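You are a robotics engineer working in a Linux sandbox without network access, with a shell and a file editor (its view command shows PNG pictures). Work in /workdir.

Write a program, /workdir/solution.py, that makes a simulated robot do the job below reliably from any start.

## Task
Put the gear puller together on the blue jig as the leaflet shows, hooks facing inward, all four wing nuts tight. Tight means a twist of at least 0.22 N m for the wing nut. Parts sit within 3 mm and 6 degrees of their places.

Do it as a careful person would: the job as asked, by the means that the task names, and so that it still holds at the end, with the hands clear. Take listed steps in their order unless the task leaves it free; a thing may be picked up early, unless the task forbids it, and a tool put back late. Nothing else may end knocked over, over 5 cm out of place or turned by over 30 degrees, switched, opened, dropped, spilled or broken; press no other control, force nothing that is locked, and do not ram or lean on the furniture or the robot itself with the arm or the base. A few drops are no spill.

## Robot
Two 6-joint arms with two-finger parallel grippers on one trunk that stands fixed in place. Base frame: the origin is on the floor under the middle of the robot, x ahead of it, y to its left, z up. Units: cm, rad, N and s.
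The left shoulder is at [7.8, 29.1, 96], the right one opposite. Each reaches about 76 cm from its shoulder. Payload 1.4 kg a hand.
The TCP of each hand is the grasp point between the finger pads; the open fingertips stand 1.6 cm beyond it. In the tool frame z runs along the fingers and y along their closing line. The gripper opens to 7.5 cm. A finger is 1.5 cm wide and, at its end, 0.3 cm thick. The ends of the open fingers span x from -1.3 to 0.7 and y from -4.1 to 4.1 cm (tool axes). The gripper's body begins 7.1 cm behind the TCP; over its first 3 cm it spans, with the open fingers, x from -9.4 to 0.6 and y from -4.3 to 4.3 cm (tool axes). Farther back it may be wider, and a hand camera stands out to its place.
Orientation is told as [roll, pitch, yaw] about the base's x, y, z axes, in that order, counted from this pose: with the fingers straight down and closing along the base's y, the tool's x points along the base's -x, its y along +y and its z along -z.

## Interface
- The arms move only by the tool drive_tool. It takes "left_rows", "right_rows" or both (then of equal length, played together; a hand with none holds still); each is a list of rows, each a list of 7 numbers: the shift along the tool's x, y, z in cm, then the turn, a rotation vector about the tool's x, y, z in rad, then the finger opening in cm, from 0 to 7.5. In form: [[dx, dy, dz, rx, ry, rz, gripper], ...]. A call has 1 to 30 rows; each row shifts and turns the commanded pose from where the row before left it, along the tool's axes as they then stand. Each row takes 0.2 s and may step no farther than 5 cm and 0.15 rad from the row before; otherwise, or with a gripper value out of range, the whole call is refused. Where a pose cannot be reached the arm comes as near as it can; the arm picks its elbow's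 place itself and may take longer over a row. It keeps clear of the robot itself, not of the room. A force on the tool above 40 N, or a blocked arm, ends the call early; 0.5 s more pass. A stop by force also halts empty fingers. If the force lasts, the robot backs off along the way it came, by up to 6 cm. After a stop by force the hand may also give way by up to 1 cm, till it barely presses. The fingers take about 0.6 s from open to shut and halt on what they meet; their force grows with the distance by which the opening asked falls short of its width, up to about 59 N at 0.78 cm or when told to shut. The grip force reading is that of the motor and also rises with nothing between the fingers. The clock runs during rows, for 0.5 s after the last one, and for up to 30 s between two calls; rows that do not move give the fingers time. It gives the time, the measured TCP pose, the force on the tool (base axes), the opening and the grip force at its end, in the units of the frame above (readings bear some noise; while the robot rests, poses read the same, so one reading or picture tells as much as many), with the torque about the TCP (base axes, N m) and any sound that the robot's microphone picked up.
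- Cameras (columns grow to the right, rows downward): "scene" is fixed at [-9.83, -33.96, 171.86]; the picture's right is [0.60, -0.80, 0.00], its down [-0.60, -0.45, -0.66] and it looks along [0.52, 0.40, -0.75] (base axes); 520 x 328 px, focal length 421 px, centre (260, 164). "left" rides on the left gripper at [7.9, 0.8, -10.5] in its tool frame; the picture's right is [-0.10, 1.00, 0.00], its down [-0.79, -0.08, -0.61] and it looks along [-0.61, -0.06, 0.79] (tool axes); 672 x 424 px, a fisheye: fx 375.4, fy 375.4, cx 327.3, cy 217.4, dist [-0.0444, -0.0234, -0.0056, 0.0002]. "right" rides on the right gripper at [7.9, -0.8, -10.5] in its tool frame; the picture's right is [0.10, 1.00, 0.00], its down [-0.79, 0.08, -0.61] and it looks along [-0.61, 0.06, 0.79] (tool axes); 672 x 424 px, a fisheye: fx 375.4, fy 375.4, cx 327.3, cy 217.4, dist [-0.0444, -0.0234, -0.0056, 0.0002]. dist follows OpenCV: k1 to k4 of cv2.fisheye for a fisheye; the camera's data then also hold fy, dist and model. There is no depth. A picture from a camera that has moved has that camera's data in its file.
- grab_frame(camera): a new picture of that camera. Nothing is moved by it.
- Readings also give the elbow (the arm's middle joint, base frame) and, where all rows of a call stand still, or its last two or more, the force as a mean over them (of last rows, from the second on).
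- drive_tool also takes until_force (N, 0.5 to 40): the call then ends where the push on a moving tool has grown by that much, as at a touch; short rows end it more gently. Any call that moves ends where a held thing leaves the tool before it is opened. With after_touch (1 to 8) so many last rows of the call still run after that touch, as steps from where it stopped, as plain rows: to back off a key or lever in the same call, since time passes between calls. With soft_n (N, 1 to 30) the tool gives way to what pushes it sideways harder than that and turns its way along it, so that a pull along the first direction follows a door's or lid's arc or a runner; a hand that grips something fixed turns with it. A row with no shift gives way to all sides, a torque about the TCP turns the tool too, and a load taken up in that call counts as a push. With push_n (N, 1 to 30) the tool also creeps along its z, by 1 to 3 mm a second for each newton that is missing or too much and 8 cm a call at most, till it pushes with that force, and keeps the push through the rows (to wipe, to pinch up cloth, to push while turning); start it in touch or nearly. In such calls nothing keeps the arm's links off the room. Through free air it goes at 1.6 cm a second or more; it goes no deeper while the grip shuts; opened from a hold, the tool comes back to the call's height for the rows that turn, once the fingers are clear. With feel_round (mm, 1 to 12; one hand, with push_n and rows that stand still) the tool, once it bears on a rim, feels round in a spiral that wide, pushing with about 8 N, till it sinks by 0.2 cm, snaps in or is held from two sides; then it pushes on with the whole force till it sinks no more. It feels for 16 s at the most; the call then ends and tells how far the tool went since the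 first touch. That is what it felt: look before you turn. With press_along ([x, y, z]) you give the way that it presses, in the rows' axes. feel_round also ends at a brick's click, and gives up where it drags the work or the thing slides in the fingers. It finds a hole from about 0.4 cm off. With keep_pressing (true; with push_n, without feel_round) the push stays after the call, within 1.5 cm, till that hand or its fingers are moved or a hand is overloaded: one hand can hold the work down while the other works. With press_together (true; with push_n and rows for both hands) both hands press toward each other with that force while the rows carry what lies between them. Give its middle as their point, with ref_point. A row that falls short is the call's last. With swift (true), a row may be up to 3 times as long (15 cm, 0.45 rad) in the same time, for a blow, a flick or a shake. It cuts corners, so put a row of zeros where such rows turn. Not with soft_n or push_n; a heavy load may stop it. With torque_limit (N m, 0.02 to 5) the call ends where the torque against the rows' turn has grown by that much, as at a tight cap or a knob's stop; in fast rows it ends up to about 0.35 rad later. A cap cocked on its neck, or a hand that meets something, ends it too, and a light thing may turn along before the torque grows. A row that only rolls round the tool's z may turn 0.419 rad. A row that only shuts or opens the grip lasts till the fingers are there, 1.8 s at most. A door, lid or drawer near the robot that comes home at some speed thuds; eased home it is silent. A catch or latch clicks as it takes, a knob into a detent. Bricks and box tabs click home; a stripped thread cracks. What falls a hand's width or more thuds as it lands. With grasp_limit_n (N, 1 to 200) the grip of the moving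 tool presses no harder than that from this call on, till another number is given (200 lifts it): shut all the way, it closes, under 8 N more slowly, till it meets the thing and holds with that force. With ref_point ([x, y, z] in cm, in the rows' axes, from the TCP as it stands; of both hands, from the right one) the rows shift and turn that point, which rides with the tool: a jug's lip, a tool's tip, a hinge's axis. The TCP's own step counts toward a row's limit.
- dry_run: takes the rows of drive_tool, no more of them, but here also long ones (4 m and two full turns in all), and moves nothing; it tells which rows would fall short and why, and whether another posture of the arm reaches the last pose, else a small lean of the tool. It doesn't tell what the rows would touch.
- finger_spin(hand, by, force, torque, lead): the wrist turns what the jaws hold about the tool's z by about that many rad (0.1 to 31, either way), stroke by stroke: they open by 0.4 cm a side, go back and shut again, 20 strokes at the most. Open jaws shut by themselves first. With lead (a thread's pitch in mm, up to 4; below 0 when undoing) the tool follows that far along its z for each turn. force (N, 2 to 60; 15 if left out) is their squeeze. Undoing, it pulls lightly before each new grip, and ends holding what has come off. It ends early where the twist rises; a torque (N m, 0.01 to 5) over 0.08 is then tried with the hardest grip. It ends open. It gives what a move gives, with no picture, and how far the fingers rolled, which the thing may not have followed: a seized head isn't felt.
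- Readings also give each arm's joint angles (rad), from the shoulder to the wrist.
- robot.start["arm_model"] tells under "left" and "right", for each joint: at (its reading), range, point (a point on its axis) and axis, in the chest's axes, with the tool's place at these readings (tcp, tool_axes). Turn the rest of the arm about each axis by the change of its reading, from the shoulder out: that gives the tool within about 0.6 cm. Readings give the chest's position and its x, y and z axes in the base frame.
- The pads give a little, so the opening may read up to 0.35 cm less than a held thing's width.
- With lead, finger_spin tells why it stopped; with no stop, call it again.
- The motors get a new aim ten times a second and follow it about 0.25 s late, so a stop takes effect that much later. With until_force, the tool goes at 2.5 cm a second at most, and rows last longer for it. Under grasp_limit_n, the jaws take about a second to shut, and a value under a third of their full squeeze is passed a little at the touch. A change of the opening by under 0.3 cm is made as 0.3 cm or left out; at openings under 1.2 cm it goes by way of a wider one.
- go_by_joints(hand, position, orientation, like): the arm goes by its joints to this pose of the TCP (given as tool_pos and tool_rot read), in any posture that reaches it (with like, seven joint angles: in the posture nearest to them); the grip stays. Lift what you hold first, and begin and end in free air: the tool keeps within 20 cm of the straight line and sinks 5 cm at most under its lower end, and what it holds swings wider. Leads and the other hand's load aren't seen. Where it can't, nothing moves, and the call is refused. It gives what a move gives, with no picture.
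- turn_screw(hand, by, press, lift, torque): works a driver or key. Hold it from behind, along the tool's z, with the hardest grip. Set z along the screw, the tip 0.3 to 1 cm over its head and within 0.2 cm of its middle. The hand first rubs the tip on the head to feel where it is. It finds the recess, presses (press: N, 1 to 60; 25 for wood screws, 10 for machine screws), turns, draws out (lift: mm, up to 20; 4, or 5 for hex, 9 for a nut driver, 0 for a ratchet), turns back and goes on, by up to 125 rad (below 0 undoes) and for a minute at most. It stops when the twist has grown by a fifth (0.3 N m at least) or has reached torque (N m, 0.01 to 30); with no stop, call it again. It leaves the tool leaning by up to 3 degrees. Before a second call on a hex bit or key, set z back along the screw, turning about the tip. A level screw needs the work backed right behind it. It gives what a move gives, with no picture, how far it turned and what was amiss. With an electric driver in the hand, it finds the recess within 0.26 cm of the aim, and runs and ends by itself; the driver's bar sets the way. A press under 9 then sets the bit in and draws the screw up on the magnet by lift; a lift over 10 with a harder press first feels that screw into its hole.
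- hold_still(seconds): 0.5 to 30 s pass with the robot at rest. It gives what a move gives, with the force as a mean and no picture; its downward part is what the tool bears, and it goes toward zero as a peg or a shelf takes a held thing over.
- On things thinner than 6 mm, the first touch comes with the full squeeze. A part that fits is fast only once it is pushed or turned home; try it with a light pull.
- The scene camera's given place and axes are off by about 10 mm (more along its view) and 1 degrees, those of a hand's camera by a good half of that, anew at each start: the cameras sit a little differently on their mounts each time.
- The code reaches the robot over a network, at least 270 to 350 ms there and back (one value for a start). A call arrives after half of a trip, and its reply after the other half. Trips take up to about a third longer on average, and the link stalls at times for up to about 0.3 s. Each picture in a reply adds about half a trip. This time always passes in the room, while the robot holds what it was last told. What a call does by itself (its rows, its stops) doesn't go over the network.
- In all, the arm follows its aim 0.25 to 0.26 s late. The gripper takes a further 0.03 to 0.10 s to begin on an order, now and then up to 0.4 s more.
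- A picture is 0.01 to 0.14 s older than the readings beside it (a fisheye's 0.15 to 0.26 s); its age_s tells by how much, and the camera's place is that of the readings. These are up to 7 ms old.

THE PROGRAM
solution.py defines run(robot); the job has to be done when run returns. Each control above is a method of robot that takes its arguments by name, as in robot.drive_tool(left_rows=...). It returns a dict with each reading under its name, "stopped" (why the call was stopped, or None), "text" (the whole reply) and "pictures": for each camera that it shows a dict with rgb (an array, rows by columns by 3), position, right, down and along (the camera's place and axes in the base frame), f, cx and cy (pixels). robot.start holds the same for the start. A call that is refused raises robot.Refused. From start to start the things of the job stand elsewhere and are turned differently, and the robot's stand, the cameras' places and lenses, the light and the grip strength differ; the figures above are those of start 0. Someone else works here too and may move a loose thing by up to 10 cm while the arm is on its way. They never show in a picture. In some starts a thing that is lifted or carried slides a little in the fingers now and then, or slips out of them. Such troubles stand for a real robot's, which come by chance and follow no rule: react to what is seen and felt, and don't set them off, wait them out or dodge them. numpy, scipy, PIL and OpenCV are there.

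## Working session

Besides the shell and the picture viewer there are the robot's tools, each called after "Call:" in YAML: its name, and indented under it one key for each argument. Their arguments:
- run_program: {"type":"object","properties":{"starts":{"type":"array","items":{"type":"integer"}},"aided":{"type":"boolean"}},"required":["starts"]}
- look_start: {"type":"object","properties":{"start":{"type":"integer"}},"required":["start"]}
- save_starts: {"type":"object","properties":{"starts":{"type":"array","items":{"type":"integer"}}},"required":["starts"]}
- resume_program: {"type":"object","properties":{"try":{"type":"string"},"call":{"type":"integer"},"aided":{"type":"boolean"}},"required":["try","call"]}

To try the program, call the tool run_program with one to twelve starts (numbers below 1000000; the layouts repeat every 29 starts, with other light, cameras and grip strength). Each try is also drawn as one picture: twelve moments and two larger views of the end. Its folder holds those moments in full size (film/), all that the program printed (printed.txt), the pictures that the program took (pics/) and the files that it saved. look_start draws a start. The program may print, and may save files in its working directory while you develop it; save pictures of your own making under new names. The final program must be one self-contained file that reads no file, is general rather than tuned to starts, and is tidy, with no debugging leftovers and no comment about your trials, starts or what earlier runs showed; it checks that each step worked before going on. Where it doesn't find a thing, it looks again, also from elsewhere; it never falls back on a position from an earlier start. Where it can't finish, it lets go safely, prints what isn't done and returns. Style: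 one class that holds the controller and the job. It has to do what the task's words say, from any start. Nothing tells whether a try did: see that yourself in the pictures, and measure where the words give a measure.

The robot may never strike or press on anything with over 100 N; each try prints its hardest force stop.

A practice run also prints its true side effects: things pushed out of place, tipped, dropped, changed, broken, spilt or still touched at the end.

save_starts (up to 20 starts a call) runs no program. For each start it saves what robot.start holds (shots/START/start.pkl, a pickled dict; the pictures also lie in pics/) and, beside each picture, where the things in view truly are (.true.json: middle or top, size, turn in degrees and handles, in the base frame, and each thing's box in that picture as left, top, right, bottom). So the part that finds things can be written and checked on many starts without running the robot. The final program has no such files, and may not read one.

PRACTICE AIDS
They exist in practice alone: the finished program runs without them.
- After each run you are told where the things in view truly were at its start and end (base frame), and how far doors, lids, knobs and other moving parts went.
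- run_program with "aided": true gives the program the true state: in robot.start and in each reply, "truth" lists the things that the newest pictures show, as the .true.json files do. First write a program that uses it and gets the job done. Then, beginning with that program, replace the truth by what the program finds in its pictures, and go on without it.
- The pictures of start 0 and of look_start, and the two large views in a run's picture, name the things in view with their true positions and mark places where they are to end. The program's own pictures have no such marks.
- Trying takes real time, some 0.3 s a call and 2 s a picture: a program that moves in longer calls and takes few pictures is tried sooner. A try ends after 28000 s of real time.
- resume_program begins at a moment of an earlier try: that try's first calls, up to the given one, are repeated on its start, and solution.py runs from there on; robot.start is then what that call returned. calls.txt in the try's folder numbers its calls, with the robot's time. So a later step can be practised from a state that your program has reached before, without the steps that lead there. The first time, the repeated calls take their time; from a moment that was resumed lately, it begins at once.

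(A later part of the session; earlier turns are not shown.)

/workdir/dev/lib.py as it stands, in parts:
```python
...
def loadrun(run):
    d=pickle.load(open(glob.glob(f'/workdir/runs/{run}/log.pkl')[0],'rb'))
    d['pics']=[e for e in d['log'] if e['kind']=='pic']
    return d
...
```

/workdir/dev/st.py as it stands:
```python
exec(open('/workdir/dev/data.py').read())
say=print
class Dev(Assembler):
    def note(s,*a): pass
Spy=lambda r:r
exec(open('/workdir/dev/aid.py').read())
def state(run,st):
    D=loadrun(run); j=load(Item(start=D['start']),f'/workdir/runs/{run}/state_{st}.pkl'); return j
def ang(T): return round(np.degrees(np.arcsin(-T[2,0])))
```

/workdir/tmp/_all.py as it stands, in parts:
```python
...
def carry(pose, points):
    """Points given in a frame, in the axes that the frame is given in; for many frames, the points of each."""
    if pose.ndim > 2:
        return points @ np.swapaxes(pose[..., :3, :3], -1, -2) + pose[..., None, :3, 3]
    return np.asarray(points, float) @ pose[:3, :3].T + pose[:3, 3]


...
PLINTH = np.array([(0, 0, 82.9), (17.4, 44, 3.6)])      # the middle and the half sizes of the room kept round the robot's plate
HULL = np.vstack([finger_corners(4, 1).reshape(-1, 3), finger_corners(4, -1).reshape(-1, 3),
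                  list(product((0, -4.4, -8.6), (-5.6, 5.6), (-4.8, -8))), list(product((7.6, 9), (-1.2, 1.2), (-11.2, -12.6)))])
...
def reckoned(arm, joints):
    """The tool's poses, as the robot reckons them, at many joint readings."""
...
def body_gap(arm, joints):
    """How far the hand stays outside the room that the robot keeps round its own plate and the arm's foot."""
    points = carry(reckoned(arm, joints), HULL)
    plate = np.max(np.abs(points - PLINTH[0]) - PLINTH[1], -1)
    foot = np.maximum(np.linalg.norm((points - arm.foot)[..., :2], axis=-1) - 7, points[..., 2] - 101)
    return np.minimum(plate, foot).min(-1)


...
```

View /workdir/tmp/a.png

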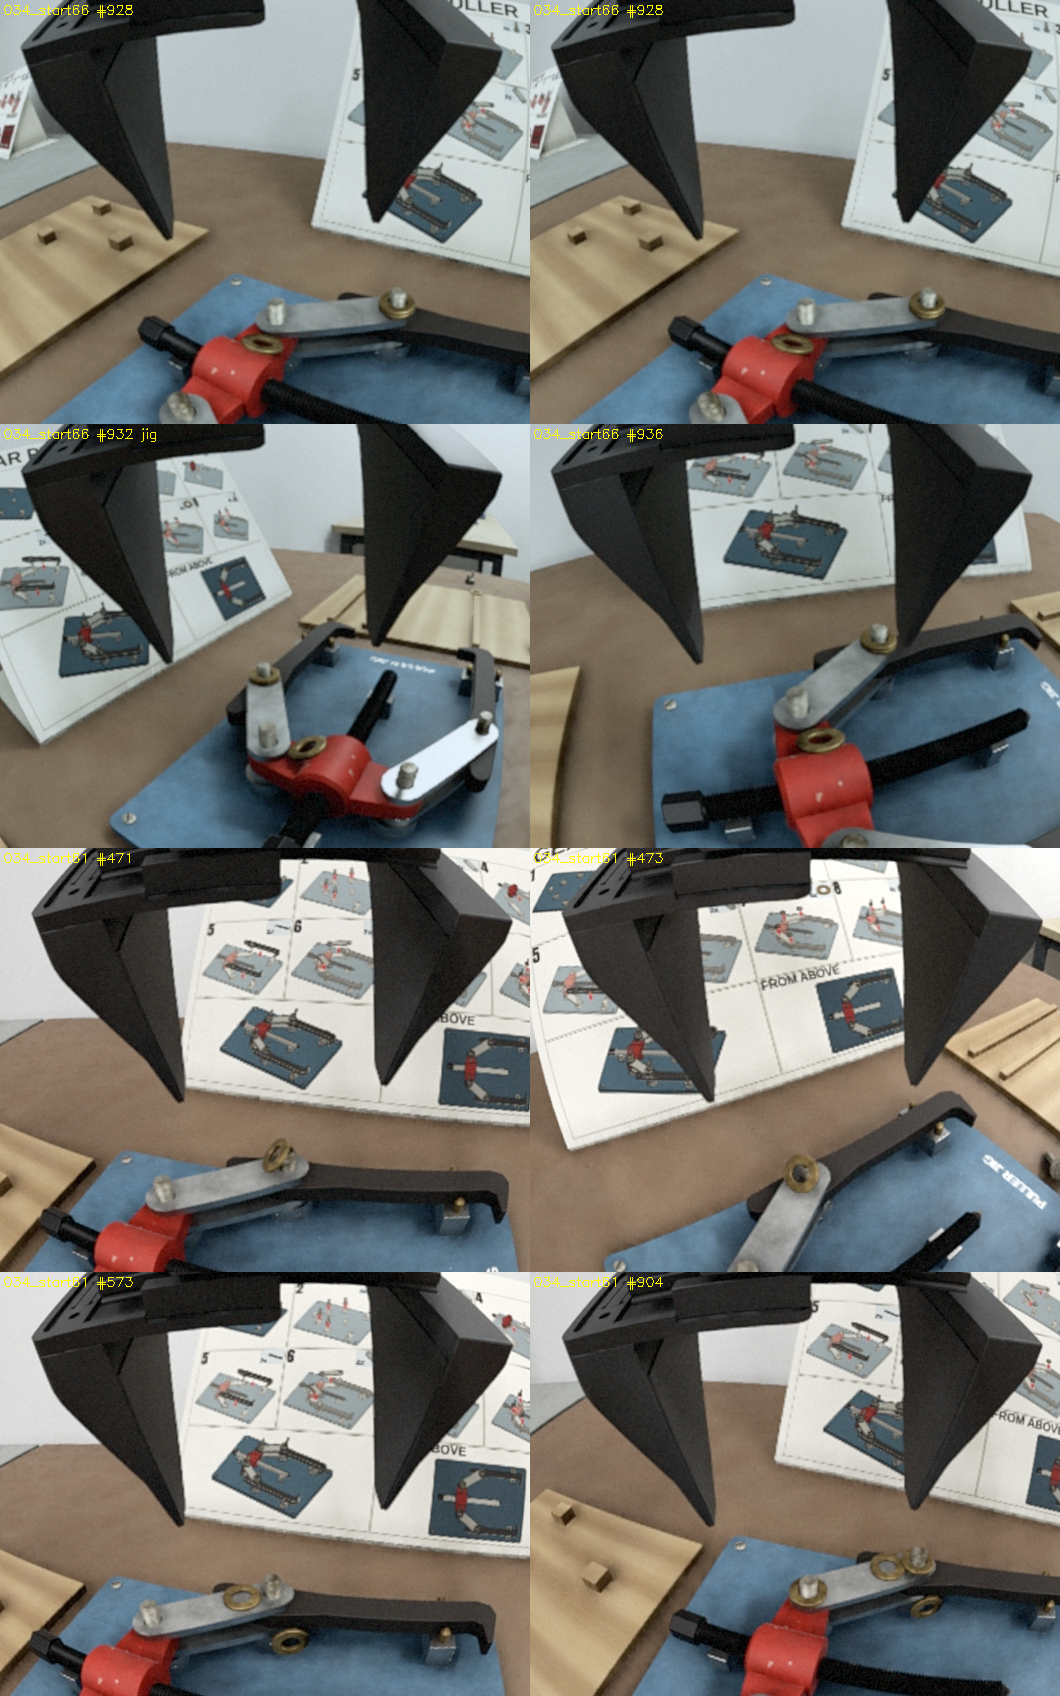

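```bash
cd /workdir; awk '$1>=775 && $1<=905 || $2>=775 && $2<=905 && $1=="!!"' runs/034_start71/log.txt | grep -vE 'review|slot|identify| jig ' | cut -c1-190 | head -90; grep -E '####|=== move' runs/034_start71/log.txt | tail -22
```

```text
777 swung 2.84 [  2.7   1.9   4.1 | -0.5   0.0   0.1]
778 shut 1.88 1.76 31.40
779 twisted True [0.08, -0.05, 0.23] [ -1.5  -2.6  -1.2 | -0.4   0.1 -134.4]
782 nut 0.79 [ -0.4   0.2   0.5 | -0.1  -0.4 -69.0] off [ -3.1   0.0  -1.5 |  0.3  -0.5 -10.4]
782 stroke 8 left 8 4.28 2.50 25.00
784 swung 0.62 [ -0.3   1.1   0.5 | -0.1   0.0  -0.5]
785 shut 4.28 4.25 54.90
!! 786 drive_tool stopped in row 4 (left hand): the torque grew by the amount asked; the commanded pose is now the measured one []
787 twisted False [0.14, 0.01, -0.02] [ -1.5  -2.1  -0.1 | -0.1  -0.0 -12.8]
788 proof [0.17, 0.16, 0.52] 0.12
791 nut 0.67 [ -0.2  -0.4  -0.0 |  0.2  -0.0 -84.8] off [ -2.3  -1.2  -2.0 |  0.3   0.6   0.0]
792 === move nut nut left True 2.74 [22.4, -10.0, 74.0] 0.00 1.88 1552.00
795 refit nut 0.74 [  0.3   2.5  -0.0 |  0.1  -0.0  -0.5]
!! 798 drive_tool None ["row 1 (row 1: the arm would meet the robot's body; short by 0.5 cm and 0.017 rad)"]
799 !! trouble the arm was stopped
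871 === move nut nut left True 2.75 [22.4, -10.0, 74.0] -0.00 1.88 1730.00
874 refit nut 0.75 [ -0.5  -1.6   0.2 | -0.1   0.0   0.1]
!! 877 drive_tool None ["row 1 (row 1: the arm would meet the robot's body; short by 0.8 cm and 0.017 rad)"]
878 !! trouble the arm was stopped
888 === move nut nut left True 3.55 [22.4, -10.0, 74.0] -0.00 1.88 1782.80
893 refit nut 0.76 [  0.1  -1.2  -0.2 | -0.0   0.1   0.4]
!! 900 drive_tool None ["row 1 (row 1: the arm would meet the robot's body; short by 0.8 cm and 0.017 rad)"]
901 !! trouble the arm was stopped
548 === move washer washer right True 2.63 [32.8, -28.5, 75.6] -4.98 2.20 1028.40
######## seat 14 washer t 1065.9 cpu 104 real 18.7
568 === move washer washer right True 2.14 [33.0, -34.3, 75.6] -4.97 2.20 1065.90
######## seat 15 nut t 1107.3 cpu 109 real 19.5
588 === move nut nut right True 2.23 [62.9, -37.5, 74.0] 30.00 1.88 1107.30
######## seat 16 nut t 1552.0 cpu 123 real 29.3
792 === move nut nut left True 2.74 [22.4, -10.0, 74.0] 0.00 1.88 1552.00
871 === move nut nut left True 2.75 [22.4, -10.0, 74.0] -0.00 1.88 1730.00
888 === move nut nut left True 3.55 [22.4, -10.0, 74.0] -0.00 1.88 1782.80
967 === move nut nut left True 3.85 [22.4, -10.1, 74.0] -0.00 1.88 1953.80
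1055 === move nut nut left True 4.65 [22.5, -10.0, 74.0] -0.00 1.88 2187.60
1142 === move nut nut left True 5.06 [22.4, -10.0, 74.0] -0.00 1.88 2411.10
1163 === move nut nut left True 5.81 [22.4, -10.0, 74.0] -0.00 1.88 2472.10
1240 === move nut nut right False 5.37 [22.4, -10.0, 74.0] -10.00 1.88 2642.70
1265 === move nut nut left True 2.26 [24.3, 1.0, 74.0] 0.00 1.88 2709.10
######## seat 17 nut t 3044.8 cpu 476 real 62.1
1398 === move nut nut right False 18.37 [49.5, -15.6, 75.3] 5.00 4.28 3044.80
1426 === move nut nut left False 13.40 [36.7, -23.4, 76.2] 45.00 4.28 3096.60
1454 === move nut nut left True 0.17 [37.1, 42.8, 74.9] 5.00 1.88 3151.80
######## seat 18 nut t 3445.9 cpu 494 real 76.3
1623 === move nut nut right False 10.12 [23.5, -19.8, 74.8] 15.62 1.88 3530.60
1761 === move nut nut right True 14.62 [23.6, -19.7, 74.7] 5.88 1.88 3848.30
```

```bash
cd /workdir; cat dev/moves.py; python3 dev/moves.py 034_start71 794 801; python3 dev/moves.py 034_start71 874 880;  python3 dev/moves.py 034_start71 1060 1066; sed -n 796,800p runs/034_start71/calls.txt | cut -c1-400
```

```text
exec(open('/workdir/dev/lib.py').read())
d=loadrun(sys.argv[1]); a,b=map(int,sys.argv[2:4]); A={n:make_arm(n,pickle.load(open('/workdir/shots/0/start.pkl','rb'))) for n in ('left','right')}
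for e in d['log']:
    if e['kind']=='pic': A[e['h']].error=e['error']
    if e['kind']=='move' and a<=e['n']<=b:
        T=tool_at(A[e['h']],e['q'])
        print(e['n'],e['h'][0],'p',T[:3,3].round(2),'q',e['q'].round(2),'dq',np.round((e['q']-e['q0'])*1e3).astype(int),'lag',np.round((e['aim']-e['q'])*1e3).astype(int),'F',e['F'],e['op'])
796 l p [ 22.6  -10.18  78.19] q [1.1  0.77 1.55 0.75 1.54 1.77] dq [ -12   65   23 -105    0  -23] lag [ -6  28  12 -21  -2 -13] F [-1.5, -0.2, 1.5] 3.64
797 l p [ 22.52 -10.5   76.03] q [1.11 0.81 1.56 0.69 1.54 1.79] dq [  7  46  13 -67   1  10] lag [  4  25  19 -26   9  19] F [1.2, 0.8, 1.9] 3.64
800 l p [ 22.6  -10.31  75.7 ] q [1.1  0.82 1.56 0.68 1.54 1.78] dq [-2  0 -1  0  0  0] lag [ 0 -4 -7  2  2  1] F [0.5, -0.5, -0.1] 4.46
801 l p [ 22.85 -10.43  84.26] q [1.1  0.67 1.45 0.94 1.54 1.78] dq [  -7 -150 -110  253    0   -4] lag [  0 -33 -21  22   1  -6] F [-0.6, -0.2, -3.1] 4.46
875 l p [ 22.35 -10.15  77.95] q [1.11 0.83 1.45 0.8  1.54 1.44] dq [  4  50  34 -83   9  18] lag [  9  15  26 -32  18  19] F [-0.1, 0.8, 1.6] 3.71
876 l p [ 22.35 -10.34  75.97] q [1.11 0.86 1.48 0.73 1.54 1.44] dq [  1  33  28 -75  -4   1] lag [  9  20  21 -28  -3   4] F [0.6, -0.4, 1.8] 3.71
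879 l p [ 22.58 -10.29  75.98] q [1.1  0.86 1.48 0.73 1.54 1.44] dq [-3 -1  0  0  0  0] lag [ 2 -6 -1 -5  2  1] F [-0.4, -0.8, -0.1] 4.5
880 l p [ 22.79 -10.41  84.16] q [1.1  0.72 1.37 0.96 1.54 1.44] dq [  -6 -136 -108  237    0   -4] lag [ -3 -34 -18  21   1  -5] F [0.4, -0.5, -2.2] 4.5
1060 l p [ 22.38 -10.2   77.97] q [1.11 0.82 1.46 0.79 1.55 1.44] dq [ 1 -4 -2  2 13  0] lag [  2 -37  -6  -1  17  -1] F [1.8, -2.9, -2.6] 3.71
1061 l p [ 22.17 -10.27  77.94] q [1.11 0.82 1.46 0.79 1.54 1.44] dq [  0   1   3  -3 -14   0] lag [ -2  -1 -10   2 -17   0] F [-0.2, 1.2, -0.2] 3.71
1062 l p [ 22.43 -10.44  75.86] q [1.11 0.87 1.46 0.74 1.54 1.44] dq [ -3  47   5 -56   0   0] lag [ -7  18  23 -29 -13 -15] F [-0.9, -1.4, 1.9] 3.71
1065 l p [ 22.35 -10.39  75.79] q [1.11 0.87 1.47 0.73 1.54 1.44] dq [1 0 0 0 1 0] lag [ 0 -2 -8 -1  0  0] F [-0.6, 0.7, 0.4] 4.5
1066 l p [ 22.55 -10.54  84.18] q [1.1  0.73 1.36 0.98 1.54 1.44] dq [  -6 -138 -113  245    0   -3] lag [  0 -33 -18  18   1  -7] F [-0.6, 0.7, -2.1] 4.5
796 1559.3 s drive_tool
797 1561.0 s drive_tool
798 1562.0 s drive_tool
799 1563.1 s go_by_joints
800 1564.8 s drive_tool
```

```bash
cd /workdir; cat > tmp/t7.py <<'E'
exec(open('/workdir/dev/st.py').read())
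run='034_start71'; d=loadrun(run); j=state(run,'s16'); A={a.name:a for a in j.arms}
for e in d['log']:
    if e['kind']=='move' and e['n'] in (796,797,875,876,899,975,1062,1151,1172,1629,1630,1245,1246,1247,1248,1249,1250):
        a=A[e['h']]; 
        out=[]
        for q in (e['q'],e['aim'],e['aim']+np.array([0,0.012,0,0,0,0])):
            T=reckoned(a,q[None])[0]; pts=carry(T,HULL); g=np.max(np.abs(pts - PLINTH[0]) - PLINTH[1], -1); k=g.argmin()
            out.append('%.2f hull%s at%s'%(body_gap(a,q[None])[0],HULL[k].round(1),pts[k].round(1)))
        print(e['n'],e['h'],e['op'],'tool x',T[:3,0].round(2),'z',T[:3,2].round(2),T[:3,3].round(1),*out,sep=' | ')
E
python3 tmp/t7.py; grep -n "body" dev/*.py | head; grep -c "" runs/034_start71/calls.txt
```

```text
796 | left | 3.64 | tool x | [-0.78 -0.62  0.04] | z | [-0.01 -0.05 -1.  ] | [ 22.  -11.6  77.1] | 1.18 hull[ 0.   5.6 -8. ] at[18.6 -7.3 86.6] | 1.25 hull[ 0.   5.6 -4.8] at[18.6 -7.1 82.1] | 1.17 hull[ 0.   5.6 -4.8] at[18.6 -6.9 81.7]
797 | left | 3.64 | tool x | [-0.77 -0.64  0.03] | z | [ 0.   -0.05 -1.  ] | [ 21.6 -12.   74.9] | 1.02 hull[ 0.   5.6 -8. ] at[18.4 -7.6 84.4] | 0.26 hull[  7.6   1.2 -11.2] at[ 15.1 -15.4  86.8] | -0.25 hull[  7.6   1.2 -11.2] at[ 15.  -15.3  86.2]
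875 | left | 3.71 | tool x | [-0.94 -0.34  0.01] | z | [ 0.01 -0.04 -1.  ] | [ 21.5 -11.7  76.9] | 2.38 hull[ 0.6  4.6 -6.4] at[19.8 -7.7 84.8] | 1.98 hull[ 0.6  4.6 -6.4] at[19.4 -7.6 83.5] | 1.54 hull[  7.6   1.2 -11.2] at[ 13.8 -12.8  88. ]
876 | left | 3.71 | tool x | [-0.95 -0.32  0.03] | z | [-0.01 -0.06 -1.  ] | [ 21.1 -12.   74.9] | 1.43 hull[  7.6   1.2 -11.2] at[ 14.2 -12.9  87.9] | 0.20 hull[  7.6   1.2 -11.2] at[ 13.6 -12.7  86.7] | -0.28 hull[  7.6   1.2 -11.2] at[ 13.6 -12.6  86.2]
899 | left | 3.71 | tool x | [-0.94 -0.35  0.03] | z | [-0.01 -0.07 -1.  ] | [ 21.4 -12.1  76.5] | 1.33 hull[  7.6   1.2 -11.2] at[ 14.  -12.9  87.8] | 1.85 hull[  7.6   1.2 -11.2] at[ 14.  -13.   88.4] | 1.37 hull[  7.6   1.2 -11.2] at[ 14.  -12.9  87.9]
975 | left | 3.71 | tool x | [-0.79 -0.61  0.06] | z | [-0.   -0.09 -1.  ] | [ 21.6 -12.7  76.5] | 0.85 hull[ 0.   5.6 -8. ] at[18.2 -7.6 84.2] | 0.85 hull[ 0.   5.6 -8. ] at[18.3 -7.7 84.6] | 0.78 hull[ 0.   5.6 -4.8] at[18.2 -7.9 80.9]
1062 | left | 3.71 | tool x | [-0.95 -0.32  0.04] | z | [-0.02 -0.06 -1.  ] | [ 21.6 -11.8  74.9] | 1.33 hull[  7.6   1.2 -11.2] at[ 14.3 -13.   87.8] | 0.26 hull[  7.6   1.2 -11.2] at[ 14.3 -12.5  86.8] | -0.21 hull[  7.6   1.2 -11.2] at[ 14.3 -12.4  86.3]
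1151 | left | 3.71 | tool x | [-0.81 -0.59  0.06] | z | [-0.01 -0.09 -1.  ] | [ 21.6 -12.8  76.7] | 1.04 hull[ 0.   5.6 -8. ] at[18.4 -7.5 84.5] | 1.06 hull[ 0.   5.6 -4.8] at[18.5 -8.  81.6] | 0.98 hull[ 0.   5.6 -4.8] at[18.4 -7.8 81.1]
1172 | left | 3.71 | tool x | [-0.95 -0.32 -0.  ] | z | [ 0.03 -0.07 -1.  ] | [ 22.2 -12.4  76.4] | 1.44 hull[  7.6   1.2 -11.2] at[ 14.2 -12.9  87.9] | 1.39 hull[  9.    1.2 -11.2] at[ 13.1 -13.5  87.9] | 0.91 hull[  9.    1.2 -11.2] at[ 13.  -13.4  87.4]
1246 | right | 3.71 | tool x | [-0.76 -0.62  0.2 ] | z | [-0.15 -0.14 -0.98] | [ 23.  -10.6  77.2] | 2.95 hull[ 0.   5.6 -4.8] at[20.4 -5.  83. ] | 2.82 hull[ 0.   5.6 -4.8] at[20.2 -5.5 82.2] | 2.71 hull[ 0.   5.6 -4.8] at[20.1 -5.7 81.9]
1247 | right | 3.71 | tool x | [-0.78 -0.59  0.19] | z | [-0.17 -0.1  -0.98] | [ 22.2 -10.2  75.2] | 2.02 hull[  7.6  -1.2 -11.2] at[ 19.3 -14.4  88.5] | 1.42 hull[  7.6   1.2 -11.2] at[ 17.5 -12.6  87.9] | 1.19 hull[  7.6   1.2 -11.2] at[ 17.5 -12.7  87.7]
1248 | right | 3.71 | tool x | [-0.78 -0.61  0.15] | z | [-0.13 -0.08 -0.99] | [23.5 -9.6 75.8] | 1.91 hull[  7.6   1.2 -11.2] at[ 17.9 -12.6  88.4] | 1.77 hull[  7.6   1.2 -11.2] at[ 18.3 -12.3  88.3] | 1.54 hull[  7.6   1.2 -11.2] at[ 18.2 -12.4  88. ]
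1249 | right | 3.71 | tool x | [-0.77 -0.6   0.19] | z | [-0.15 -0.11 -0.98] | [ 22.7 -10.3  74.8] | 1.64 hull[  7.6   1.2 -11.2] at[ 17.8 -12.6  88.1] | 0.94 hull[  7.6   1.2 -11.2] at[ 17.8 -12.6  87.4] | 0.71 hull[  7.6   1.2 -11.2] at[ 17.8 -12.6  87.2]
1250 | right | 1.76 | tool x | [-0.78 -0.6   0.18] | z | [-0.15 -0.1  -0.98] | [ 22.9 -10.1  75.6] | 1.69 hull[  7.6   1.2 -11.2] at[ 17.8 -12.7  88.2] | 1.72 hull[  7.6   1.2 -11.2] at[ 18.  -12.5  88.2] | 1.49 hull[  7.6   1.2 -11.2] at[ 17.9 -12.6  88. ]
1629 | right | 3.13 | tool x | [-0.51  0.83 -0.23] | z | [ 0.02 -0.25 -0.97] | [ 22.6 -18.3  77.8] | 0.37 hull[ 0.  -5.6 -8. ] at[ 17.8 -18.8  86.7] | 0.32 hull[ 0.  -5.6 -8. ] at[ 17.7 -19.   86.4] | 0.22 hull[ 0.  -5.6 -8. ] at[ 17.6 -19.   86.2]
1630 | right | 3.13 | tool x | [-0.5   0.83 -0.25] | z | [ 0.07 -0.25 -0.97] | [ 23.8 -17.9  78.4] | 0.57 hull[ 0.  -5.6 -8. ] at[ 18.  -18.9  86.7] | 0.84 hull[  9.   -1.2 -11.2] at[17.6 -8.2 87.3] | 0.60 hull[  9.   -1.2 -11.2] at[17.6 -8.3 87.1]
dev/body2.py:2:exec(open('/workdir/dev/body.py').read())
dev/body2.py:8:    m=re.search(r"\(row (\d+): the arm would meet the robot's body; short by ([\d.]+) cm and ([\d.]+)",d['t'])
dev/body2.py:13:pickle.dump((L,F),open('/workdir/tmp/body.pkl','wb'))
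dev/body3.py:3:L,F=pickle.load(open('/workdir/tmp/body.pkl','rb'))
dev/body4.py:3:L,F=pickle.load(open('/workdir/tmp/body.pkl','rb'))
dev/body5.py:2:L,F=pickle.load(open('/workdir/tmp/body.pkl','rb'))
dev/body5.py:7:    return body_gap(a,q[None])[0]
dev/e2.py:46:    # probe the body
dev/e3.py:9:def body(j):
dev/e3.py:29:        j.park(R); dump(j,'cal'); body(j); last=None
1787
```

```bash
cd /workdir; awk '$1>=1565 || $2>=1565 && $1=="!!"' runs/034_start71/log.txt | grep -vE 'review|slot|identify| jig ' | cut -c1-190 | head -40; grep -E "identify \[ *2[2-5]\.[0-9]* +-(19|18|20)" runs/034_start71/log.txt | cut -c1-200; grep "^part" runs/034_start71/log.txt | grep nut; CY=212 python3 dev/pic.py 034_start71:1627,1766,1576,1578 300 2 all; cat dev/plansim.py
```

```text
part link [ 48.4 -22.3  75.6] up 1.00 merit 0.76
part link [ 48.5 -28.1  75.6] up 1.00 merit 0.77
part link [ 48.6 -33.9  75.6] up 1.00 merit 0.76
part link [ 48.8 -39.8  75.6] up 1.00 merit 0.76
part washer [ 32.7 -22.7  75.6] up 1.00 merit 0.66
part washer [ 32.8 -28.5  75.6] up 1.00 merit 0.65
part washer [ 33.  -34.3  75.6] up 1.00 merit 0.63
part washer [ 33.1 -40.1  75.6] up 1.00 merit 0.62
part yoke [41.7 14.5 76.8] up 1.00 merit 0.74
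part jaw [37.7 40.9 75.5] up 1.00 merit 0.79
part jaw [29.2 41.3 75.5] up -1.00 merit 0.67
part nut [ 49.5 -15.6  75.3] up -0.53 merit 0.68
part nut [ 34.1 -14.1  74.5] up 0.68 merit 0.76
part nut [ 22.4 -10.   74. ] up 1.00 merit 0.71
part bolt [ 41.5 -49.5  74. ] up 1.00 merit 0.68
part bolt [ 32.9 -49.2  73.9] up 1.00 merit 0.62
part bolt [ 36.4 -54.6  74. ] up 1.00 merit 0.59
part nut [ 23.6 -19.8  74.8] up 0.61 merit 0.55
part bolt [ 39.4 -44.8  74.8] up -0.12 merit 0.54
STATE s0 100
STATE s1 166
STATE s2 194
STATE s3 219
STATE s4 279
STATE s5 320
STATE s6 349
STATE s7 374
STATE s8 400
STATE s9 425
STATE s10 470
STATE s11 497
STATE s12 526
STATE s13 548
STATE s14 568
STATE s15 588
STATE s16 792
STATE s17 1398
1565 shut 1.88 1.76 32.90
1567 twisted True [-0.03, 0.28, 0.57] [ -1.7  -3.0  -0.6 |  0.1  -1.6 -176.6]
1570 nut 0.76 [  0.1   0.2  -0.4 | -0.2   0.2  79.7] off [  1.0   0.2  -1.8 |  0.4  -1.0  21.6]
100 identify [ 23.2 -19. ] ['bolt* t27 m0.41 r0.31', 'bolt* t28 m0.44 r0.33', 'nut* t51 m0.55 r0.52', 'nut* t52 m0.55 r0.52']
815 identify [ 23.6 -19.4] ['nut* t56 m0.30 r0.26', 'nut* t53 m0.28 r0.22']
821 identify [ 23.6 -19.4] ['nut* t44 m0.28 r0.25', 'nut* t44 m0.24 r0.19']
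871 identify [ 23.2 -19. ] ['nut* t44 m0.52 r0.49', 'nut* t45 m0.54 r0.50']
911 identify [ 23.6 -19.4] []
917 identify [ 23.2 -19.8] ['nut* t47 m0.28 r0.26', 'nut* t46 m0.24 r0.19']
967 identify [ 23.2 -19.4] ['nut* t32 m0.50 r0.47', 'nut* t33 m0.51 r0.48']
987 identify [ 22.4 -18.2] []
993 identify [ 22.  -18.2] []
999 identify [ 23.2 -19.4] ['nut* t44 m0.28 r0.25', 'nut* t44 m0.29 r0.27']
1005 identify [ 23.2 -19.4] ['nut* t44 m0.28 r0.26', 'nut* t43 m0.22 r0.18']
1055 identify [ 23.2 -19.4] ['nut* t56 m0.57 r0.55', 'nut* t56 m0.57 r0.55']
1074 identify [ 22.8 -18.6] []
1080 identify [ 22.4 -18.2] ['nut* t16 m0.18 r0.13', 'nut* t17 m0.18 r0.13']
1086 identify [ 23.2 -19.4] ['nut t0 m0.21 r0.20', 'nut t0 m0.21 r0.20']
1092 identify [ 23.2 -19.4] ['nut t0 m0.21 r0.20', 'nut t0 m0.21 r0.19']
1142 identify [ 23.2 -19.4] ['nut* t45 m0.51 r0.43', 'nut* t45 m0.59 r0.58']
1184 identify [ 23.6 -19. ] []
1190 identify [ 23.2 -19.4] ['nut* t42 m0.27 r0.25', 'nut* t41 m0.24 r0.20']
1240 identify [ 23.2 -19.4] ['nut* t47 m0.50 r0.45', 'nut* t47 m0.54 r0.49']
1623 identify [ 23.2 -19.4] ['nut* t45 m0.53 r0.46', 'nut* t45 m0.59 r0.57']
1641 identify [ 23.6 -19.4] ['nut* t51 m0.34 r0.31', 'nut* t47 m0.32 r0.28']
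1647 identify [ 23.2 -19.8] ['nut* t46 m0.38 r0.38', 'nut* t43 m0.39 r0.39']
1653 identify [ 23.2 -19.8] ['nut* t47 m0.38 r0.36', 'nut* t45 m0.41 r0.41']
1659 identify [ 23.6 -19.4] ['nut* t49 m0.40 r0.39', 'nut* t45 m0.35 r0.33']
1709 identify [ 23.6 -19.4] ['nut* t49 m0.50 r0.44', 'nut* t52 m0.52 r0.47']
1761 identify [ 23.2 -19. ] ['nut* t46 m0.52 r0.44', 'nut* t45 m0.60 r0.58']
part nut [ 49.5 -15.6  75.3] up -0.53 merit 0.68
part nut [ 34.1 -14.1  74.5] up 0.68 merit 0.76
part nut [ 22.4 -10.   74. ] up 1.00 merit 0.71
part nut [ 23.6 -19.8  74.8] up 0.61 merit 0.55
exec(open('/workdir/dev/data.py').read())
import os
FULL=os.environ.get('FULL')
def sim(s):
    j=job(s); t=time.time(); out=[]
    pass
    for seat in j.seats:
        for n in range(7):
            try: m=j.next_move(seat)
            except Failed as e:
                out.append(f'FAIL[{seat.kind}{seat.pose[0,3]:.0f}]')
                for p in j.parts:
                    if j.suits(p,seat):
                        g=grips_of(p.kind); T=p.pose@g.tools; st=np.array([j.strain(a,T) for a in j.arms]); hc=j.hold_costs(p,[p.pose],2,1.2)
                        out.append(f"<{p.pose[:3,3].round(1)} up{p.pose[2,2]:.2f} yaw{np.degrees(heading(p.pose)):.0f} reach{np.isfinite(st).sum(1)} ok{np.isfinite(hc).sum((0,2))} seat{np.isfinite(j.seat_goals(p,seat)[1]).sum((0,2))}>")
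                p=next((p for p in j.parts if j.suits(p,seat)),None)
                if p: p.seat=seat; p.pose=j.jig.pose@seat.pose
                seat.part=p or 1; break
            T=m.pose@m.tool; p=m.part
            tag=f"{p.kind[0]}{'' if m.seat else '~'}{m.arm.name[0].upper()}{np.degrees(np.arcsin(-T[2,0])):.0f}"+(f"/{np.degrees(np.arcsin(T[2,1])):.0f}" if abs(T[2,1])>.1 else '')+('H' if m.width==.7 else 'T' if m.width>4 else '')+('^' if p.pose[2,2]<.5 and p.kind!='jaw' else '')+(f"({m.cost:.0f})" if m.cost>5 else '')
            out.append(tag); p.pose=m.pose
            if KINDS[p.kind].topple and p.pose[2,2]>.5: p.pose=level(*p.pose[:2,3],j.heights[cell_of(p.pose[:3,3])],heading(p.pose)) if not m.seat else p.pose
            if m.seat: p.seat=seat; seat.part=p; break
        else: out.append('LOOP')
    print(s,j.jig.pose[:2,3].round(0),f'{time.time()-t:.0f}s',' '.join(o for o in out if FULL or '(' in o or '<' in o or 'FAIL' in o or '~' in o),flush=True)
if __name__=='__main__':
    t=time.time(); print({k:len(grips_of(k).costs) for k in KINDS},time.time()-t)
    for s in sys.argv[1:]: sim(int(s))
```

View /workdir/tmp/a.png

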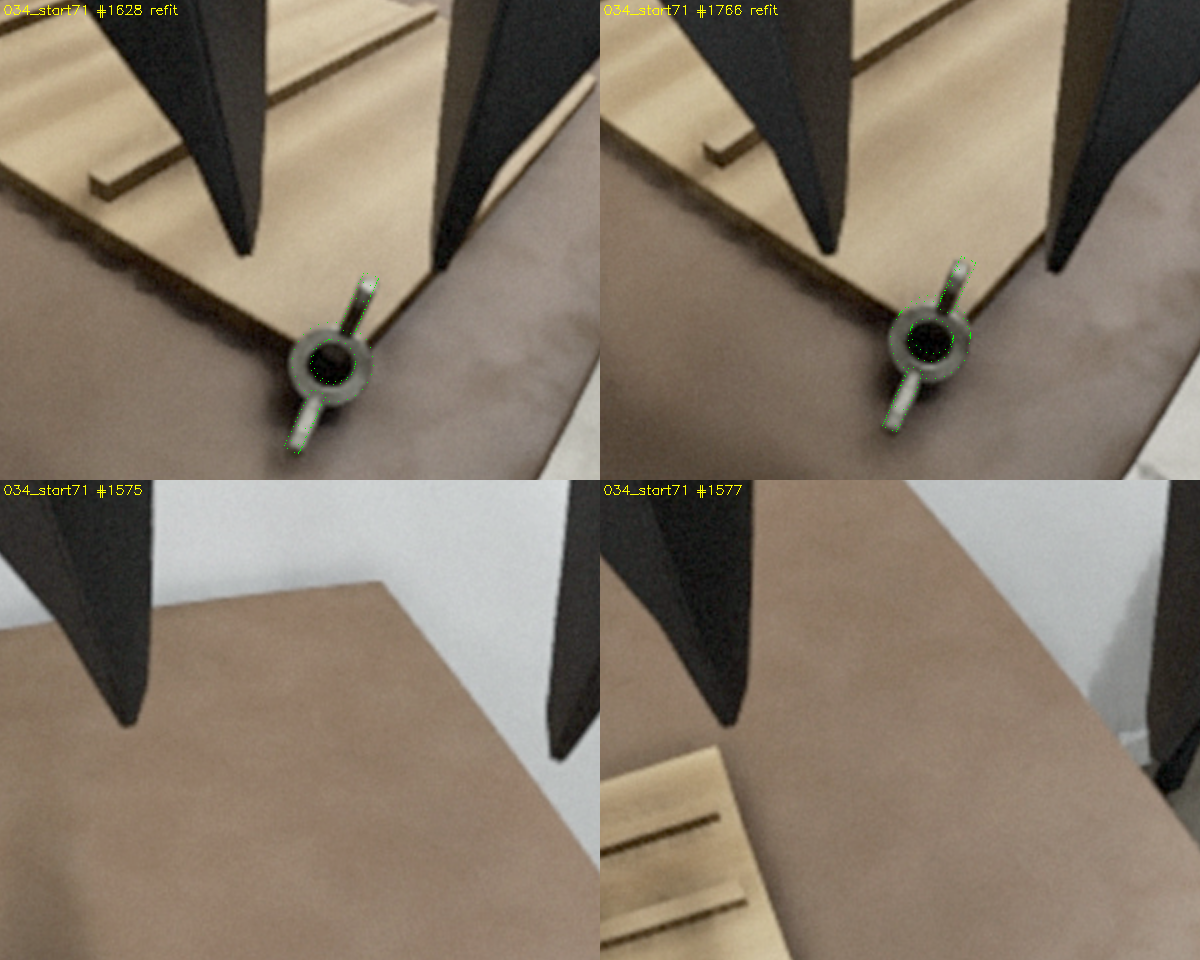

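```bash
cd /workdir && wc -l src/*.py && cat dev/build.sh && cat src/f_plan.py
```

```text
   427 src/a_geom.py
   209 src/b_shapes.py
   123 src/c_arm.py
   247 src/d_ctl.py
   115 src/e_cal.py
   198 src/e_see.py
    76 src/e_sur.py
   164 src/f_plan.py
    85 src/g_job.py
   231 src/h_place.py
   135 src/i_nut.py
    87 src/j_main.py
     4 src/z_run.py
  2101 total
#!/bin/bash
# usage: build.sh [experiment.py]
cd /workdir
if [ -n "$1" ]; then cat src/[a-y]_*.py dev/hooks.py dev/aid.py $1 > solution.py; else cat src/*.py > solution.py; fi
python3 -m py_compile solution.py && wc -l solution.py

    # ------------------------------------------------------------ planning

    def strain(self, arm, tools, bent=0.08):
        """What it costs an arm to stand with its tool at poses; infinite where it can't with its elbow so far bent."""
        joints = postures(arm, tools, 0.08)
        tilt = np.arcsin(np.clip(-tools[..., 2, 0], -1, 1))
        cost = (4 * (tilt - 0.1) ** 2 + 0.1 * joints[..., 5] ** 2 + 5 * np.maximum(joints[..., 0] - 1, 0)
                + np.interp(joints[..., 2] - TAUT, (0.08, 0.2, 0.33, 0.53, 1.7, 2.2), (12, 5, 1, 0, 0, 5)))
        if np.any(close := np.isfinite(cost) & (tools[..., 0, 3] < 38)):
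            cost[close] += np.interp(body_gap(arm, joints[close]), (0.1, 1.5), (5, 0), left=np.nan)
        for tool in (tool for other, tool in self.setbacks if other is arm):
            near = np.linalg.norm(tools[..., :3, 3] - tool[:3, 3], axis=-1) < 4
            cost += 1.5 * (near & (np.sum(tools[..., :3, :3] * tool[:3, :3], (-1, -2)) > 2.9))
        return np.where(np.isnan(cost) | (tools[..., 2, 2] > -0.55) | (joints[..., 2] < TAUT + bent), np.inf, cost)

    def crowding(self, tools, widths, openings, cloud):
        """What the want of room costs the hand at poses, while its fingers move between widths and openings."""
        _, first, back = np.unique(np.c_[tools.reshape(-1, 16), widths].round(3) + 0, axis=0, return_index=True, return_inverse=True)
        tools, widths, openings = tools[first], widths[first], openings[first]
        points = hand_points(tools, openings)
        surfaces = self.box_gap(points, HAND[:, 3]) + 0.03
        cost = np.where(surfaces < 0, np.inf, 2 * np.maximum(1.2 - self.box_gap(points[:, HAND[:, 3] > 0], HAND[HAND[:, 3] > 0, 3]), 0))
        cloud = cloud[cloud[:, 2] > points[surfaces >= 0, :, 2].min(initial=100) - 0.5]
        apart = cKDTree(thin(tools[:, :3, 3], 1.5)).query(cloud)[0]
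        cloud = np.vstack([np.zeros(3), cloud[apart < 4.5], thin(cloud[(apart >= 4.5) & (apart < 17)], 0.6)])
        for k in np.array_split(np.flatnonzero(surfaces >= 0), len(tools) // 50 + 1):
            room = hand_gap((cloud - tools[k, None, :3, 3]) @ tools[k, :3, :3], widths[k, None], openings[k, None]).min(1, initial=1)
            cost[k] += np.where(room < 0.02, np.inf, 6 * np.maximum(0.45 - room, 0))
        return cost[back.ravel()]

    def hold_costs(self, part, poses, lift, spare, bent=0.08):
        """For each pose of a part, each arm and each grip: what it costs to hold it there and straight above, and to open by spare."""
        grips = grips_of(part.kind)
        tools = np.array(poses)[:, None] @ grips.tools
        costs = np.stack([np.maximum(self.strain(arm, tools, bent), self.strain(arm, frame(Z * lift) @ tools, bent)) for arm in self.arms], 1)
        which, k = np.nonzero(np.isfinite(costs).any(1))
        if len(k):
            costs[which, :, k] += self.crowding(tools[which, k], grips.widths[k], (grips.widths + spare)[k], self.surroundings([part]))[:, None]
        return costs

    def turning(self, nut, seat, rise):
        """A nut's poses on its bolt, clockwise in steps; for each, each arm and each grip, the cost and how many steps are free."""
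        poses = [self.jig.pose @ seat.pose @ level(0, 0, rise, -NOTCH * k) for k in range(round(2 * np.pi / NOTCH))]
        costs = self.hold_costs(nut, poses, OVER_WINGS, 1.3, 0.22) + np.where(grips_of('nut').widths < 1, np.inf, 0)
        ahead = np.array([np.roll(costs, -k, 0) for k in range(13)])
        free = np.cumprod(np.isfinite(ahead), 0)
        return poses, np.where(free[0], np.where(free, ahead, 0).sum(0) / np.maximum(free.sum(0), 1), np.inf), free.sum(0) - 1

    def seat_goals(self, part, seat):
        """The poses in which a part may be let go on its seat, and their costs for each arm and grip."""
        if part.kind == 'nut':
            poses, costs, free = self.turning(part, seat, seat.drop)
            goals = [Item(pose=frame(-Z * seat.drop) @ pose, seat=seat, short=seat.drop) for pose in poses]
            return goals, np.where(free < 3, np.inf, costs + 0.6 * np.maximum(10 - free, 0))
        shorts = (0.3, 0.5, 0.7) if part.kind == 'washer' else (0, 0.25)
        goals = [Item(pose=self.jig.pose @ seat.pose @ alike, seat=seat, short=short) for short in shorts for alike in KINDS[part.kind].alike]
        costs = self.hold_costs(part, [frame(Z * goal.short) @ goal.pose for goal in goals], seat.drop + 0.6, 0.7)
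        return goals, costs + np.array([2 * (goal.short - shorts[0]) for goal in goals])[:, None, None]

    def rests(self, part, axes):
        """Free, level places on the table and boards for a part turned so, and what their tightness costs."""
        free = self.top & (ndimage.maximum_filter(self.heights, 3) == ndimage.minimum_filter(self.heights, 3))
        free &= ~inside(self.jig.pose, np.add(JIG_SIZE, 1))
        free[cell_of(self.surroundings([part] + self.fixtures))] = False
        room = ndimage.distance_transform_edt(free) * CELL
        points = (thin(part.shape.cloud, 0.7) - KINDS[part.kind].middle) @ axes.T
        places = CELLS[::6, ::6][room[::6, ::6] > 1.5]
        room = room[cell_of(places[:, None] + points[:, :2])].min(1)
        places, room = places[room > 1.1], room[room > 1.1]
        poses = np.tile(frame(axes=axes) @ frame(np.negative(KINDS[part.kind].middle)), (len(places), 1, 1))
        poses[:, :2, 3] += places
        poses[:, 2, 3] = self.heights[cell_of(places)] - (part.shape.cloud @ axes[2]).min()
        return poses, 0.6 * np.maximum(4 - room, 0)

    def rest_goals(self, part, leans, before, after=None):
        """The best free places for a part, given the costs of each arm and grip on the way there and on from there."""
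        grips, ranked = grips_of(part.kind), []
        period = 2 * np.pi / max(len([alike for alike in KINDS[part.kind].alike if alike[2, 2] > 0]), 1)
        for lean, price in leans:
            k = np.flatnonzero(over_ground(part.kind, lean) & np.isfinite(before if after is None else np.minimum(before, after)).any(0))
            for yaw in np.arange(0, period if abs(lean[2, 2]) > 0.999 else 2 * np.pi, np.pi / 6) if len(k) else ():
                poses, tight = self.rests(part, turn(Z * yaw) @ lean)
                for pose, cost in zip(poses, tight + price):
                    ranked.append((cost, pose, k))
        ranked = [ranked[k] for k in self.chance.permutation(len(ranked))[:700]]
        for number, (cost, pose, k) in enumerate(ranked):
            strain = np.array([self.strain(arm, pose @ grips.tools[k]) for arm in self.arms])
            onward = 0 if after is None else min((0.5 * strain + after[:, k]).min(), 40)
            ranked[number] = (cost + (before[:, k] + 0.5 * strain).min() + onward, cost, pose)
        ranked = sorted((entry for entry in ranked if np.isfinite(entry[0])), key=lambda entry: entry[0])[:6]
        goals = [Item(pose=pose, seat=None) for _, _, pose in ranked]
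        if not goals:
            return [], np.full((0, *before.shape), np.inf)
        costs = 0.5 * self.hold_costs(part, [goal.pose for goal in goals], 2, 1.0)
        onward = 0 if after is None else np.minimum((costs + after).min((1, 2)), 40)
        return goals, costs + (onward + np.array([cost for _, cost, _ in ranked]))[:, None, None]

    def best_move(self, part, before, goals, costs):
        total, grips = before + costs, grips_of(part.kind)
        if not np.isfinite(total).any():
            return Item(cost=np.inf)
        goal, arm, k = np.unravel_index(total.argmin(), total.shape)
        return Item(part=part, arm=self.arms[arm], tool=grips.tools[k], width=grips.widths[k], cost=total.min(), arrived=False, **vars(goals[goal]))

    def plan(self, part, goals, costs, direct=True):
        """The next move of a part on its way to one of the goals: there, or to a place where it is gripped anew."""
        kind, grips = KINDS[part.kind], grips_of(part.kind)
        before = grips.costs + 0.5 * self.hold_costs(part, [part.pose], 2, 1.2)[0]
        moves = [self.best_move(part, before, goals, costs) if direct else Item(cost=np.inf)]
        if moves[0].cost > DETOUR + 3 and np.isfinite(before).any():
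            rest = max(kind.rests, key=lambda rest: rest[2] @ part.pose[2, :3])
            after = grips.costs + costs.min(0)
            if kind.topple and rest is not STANDING:
                leans = [(turn(unit(rotvec(rest)) * kind.topple * share), 4 * share) for share in (0.3, 0.65, 1)]
                moves.append(self.best_move(part, before, *self.rest_goals(part, leans, before)))
                lying = np.where(over_ground(part.kind, rest), grips.costs, np.full((2, 1), np.inf))
                after = lying + self.rest_goals(part, leans, lying)[1].min(0, initial=np.inf)
            if len(moves) < 2 or np.isinf(moves[1].cost):
                moves.append(self.best_move(part, before, *self.rest_goals(part, [(rest, 0)], before, after)))
            moves[-1].cost += DETOUR
        return min(moves, key=lambda move: move.cost)

    def in_the_way(self, seats, margin):
        """The loose parts that lie over or near seats."""
        tree = cKDTree(np.vstack([carry(self.jig.pose @ seat.pose, KINDS[seat.kind].shape.cloud)[:, :2] for seat in seats]))
        return [part for part in self.parts if part.seat is None and tree.query(carry(part.pose, part.shape.cloud)[:, :2])[0].min() < margin]

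    def suits(self, part, seat):
        """Whether a part is free to go on a seat: a jaw has to lie on the right side for it."""
        return part.seat is None and part.kind == seat.kind and (part.kind != 'jaw' or part.pose[2, 2] * seat.pose[2, 2] > 0)

    def aside(self, part):
        seat = next(seat for seat in self.seats + [None] if seat is None or seat.part is None and self.suits(part, seat))
        if seat is None:
            raise Failed('a jaw lies on its wrong side')
        return self.plan(part, *self.seat_goals(part, seat), direct=False)

    def next_move(self, seat):
        """The next move toward filling a seat: what lies in the way is cleared first."""
        for part in self.parts:
            if part.seat is None:
                self.lay(part)
        blocking = self.in_the_way([seat], 1.0)
        for part in sorted(self.in_the_way([other for other in self.seats if other.part is None], 1.6), key=lambda part: -KINDS[part.kind].mass):
            if (part.kind != seat.kind or part in blocking[1:]) and np.isfinite((move := self.aside(part)).cost):
                return move
        parts = [part for part in blocking if self.suits(part, seat)] or [part for part in self.parts if self.suits(part, seat)]
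        if not parts:
            raise Failed(f'no {seat.kind} is at hand')
        goals, costs = self.seat_goals(parts[0], seat)
        moves = []
        for part in sorted(parts, key=lambda part: np.linalg.norm(part.pose[:3, 3] - goals[0].pose[:3, 3]) + 30 * (part.pose[2, 2] < 0.5)):
            if not moves or min(move.cost for move in moves) > 3:
                moves.append(self.plan(part, goals, costs))
        best = min(moves, key=lambda move: move.cost)
        if np.isfinite(best.cost) and np.isfinite(costs).any():
            return best
        places = np.array([part.pose[:3, 3] for part in parts] + [goals[0].pose[:3, 3]])
        for other in self.parts:
            if other.seat is None and other not in parts and cKDTree(places).query(carry(other.pose, other.shape.cloud))[0].min() < 6:
                if np.isfinite((move := self.aside(other)).cost):
                    return move
        raise Failed(f'no way was found to bring a {seat.kind} to its place')
```

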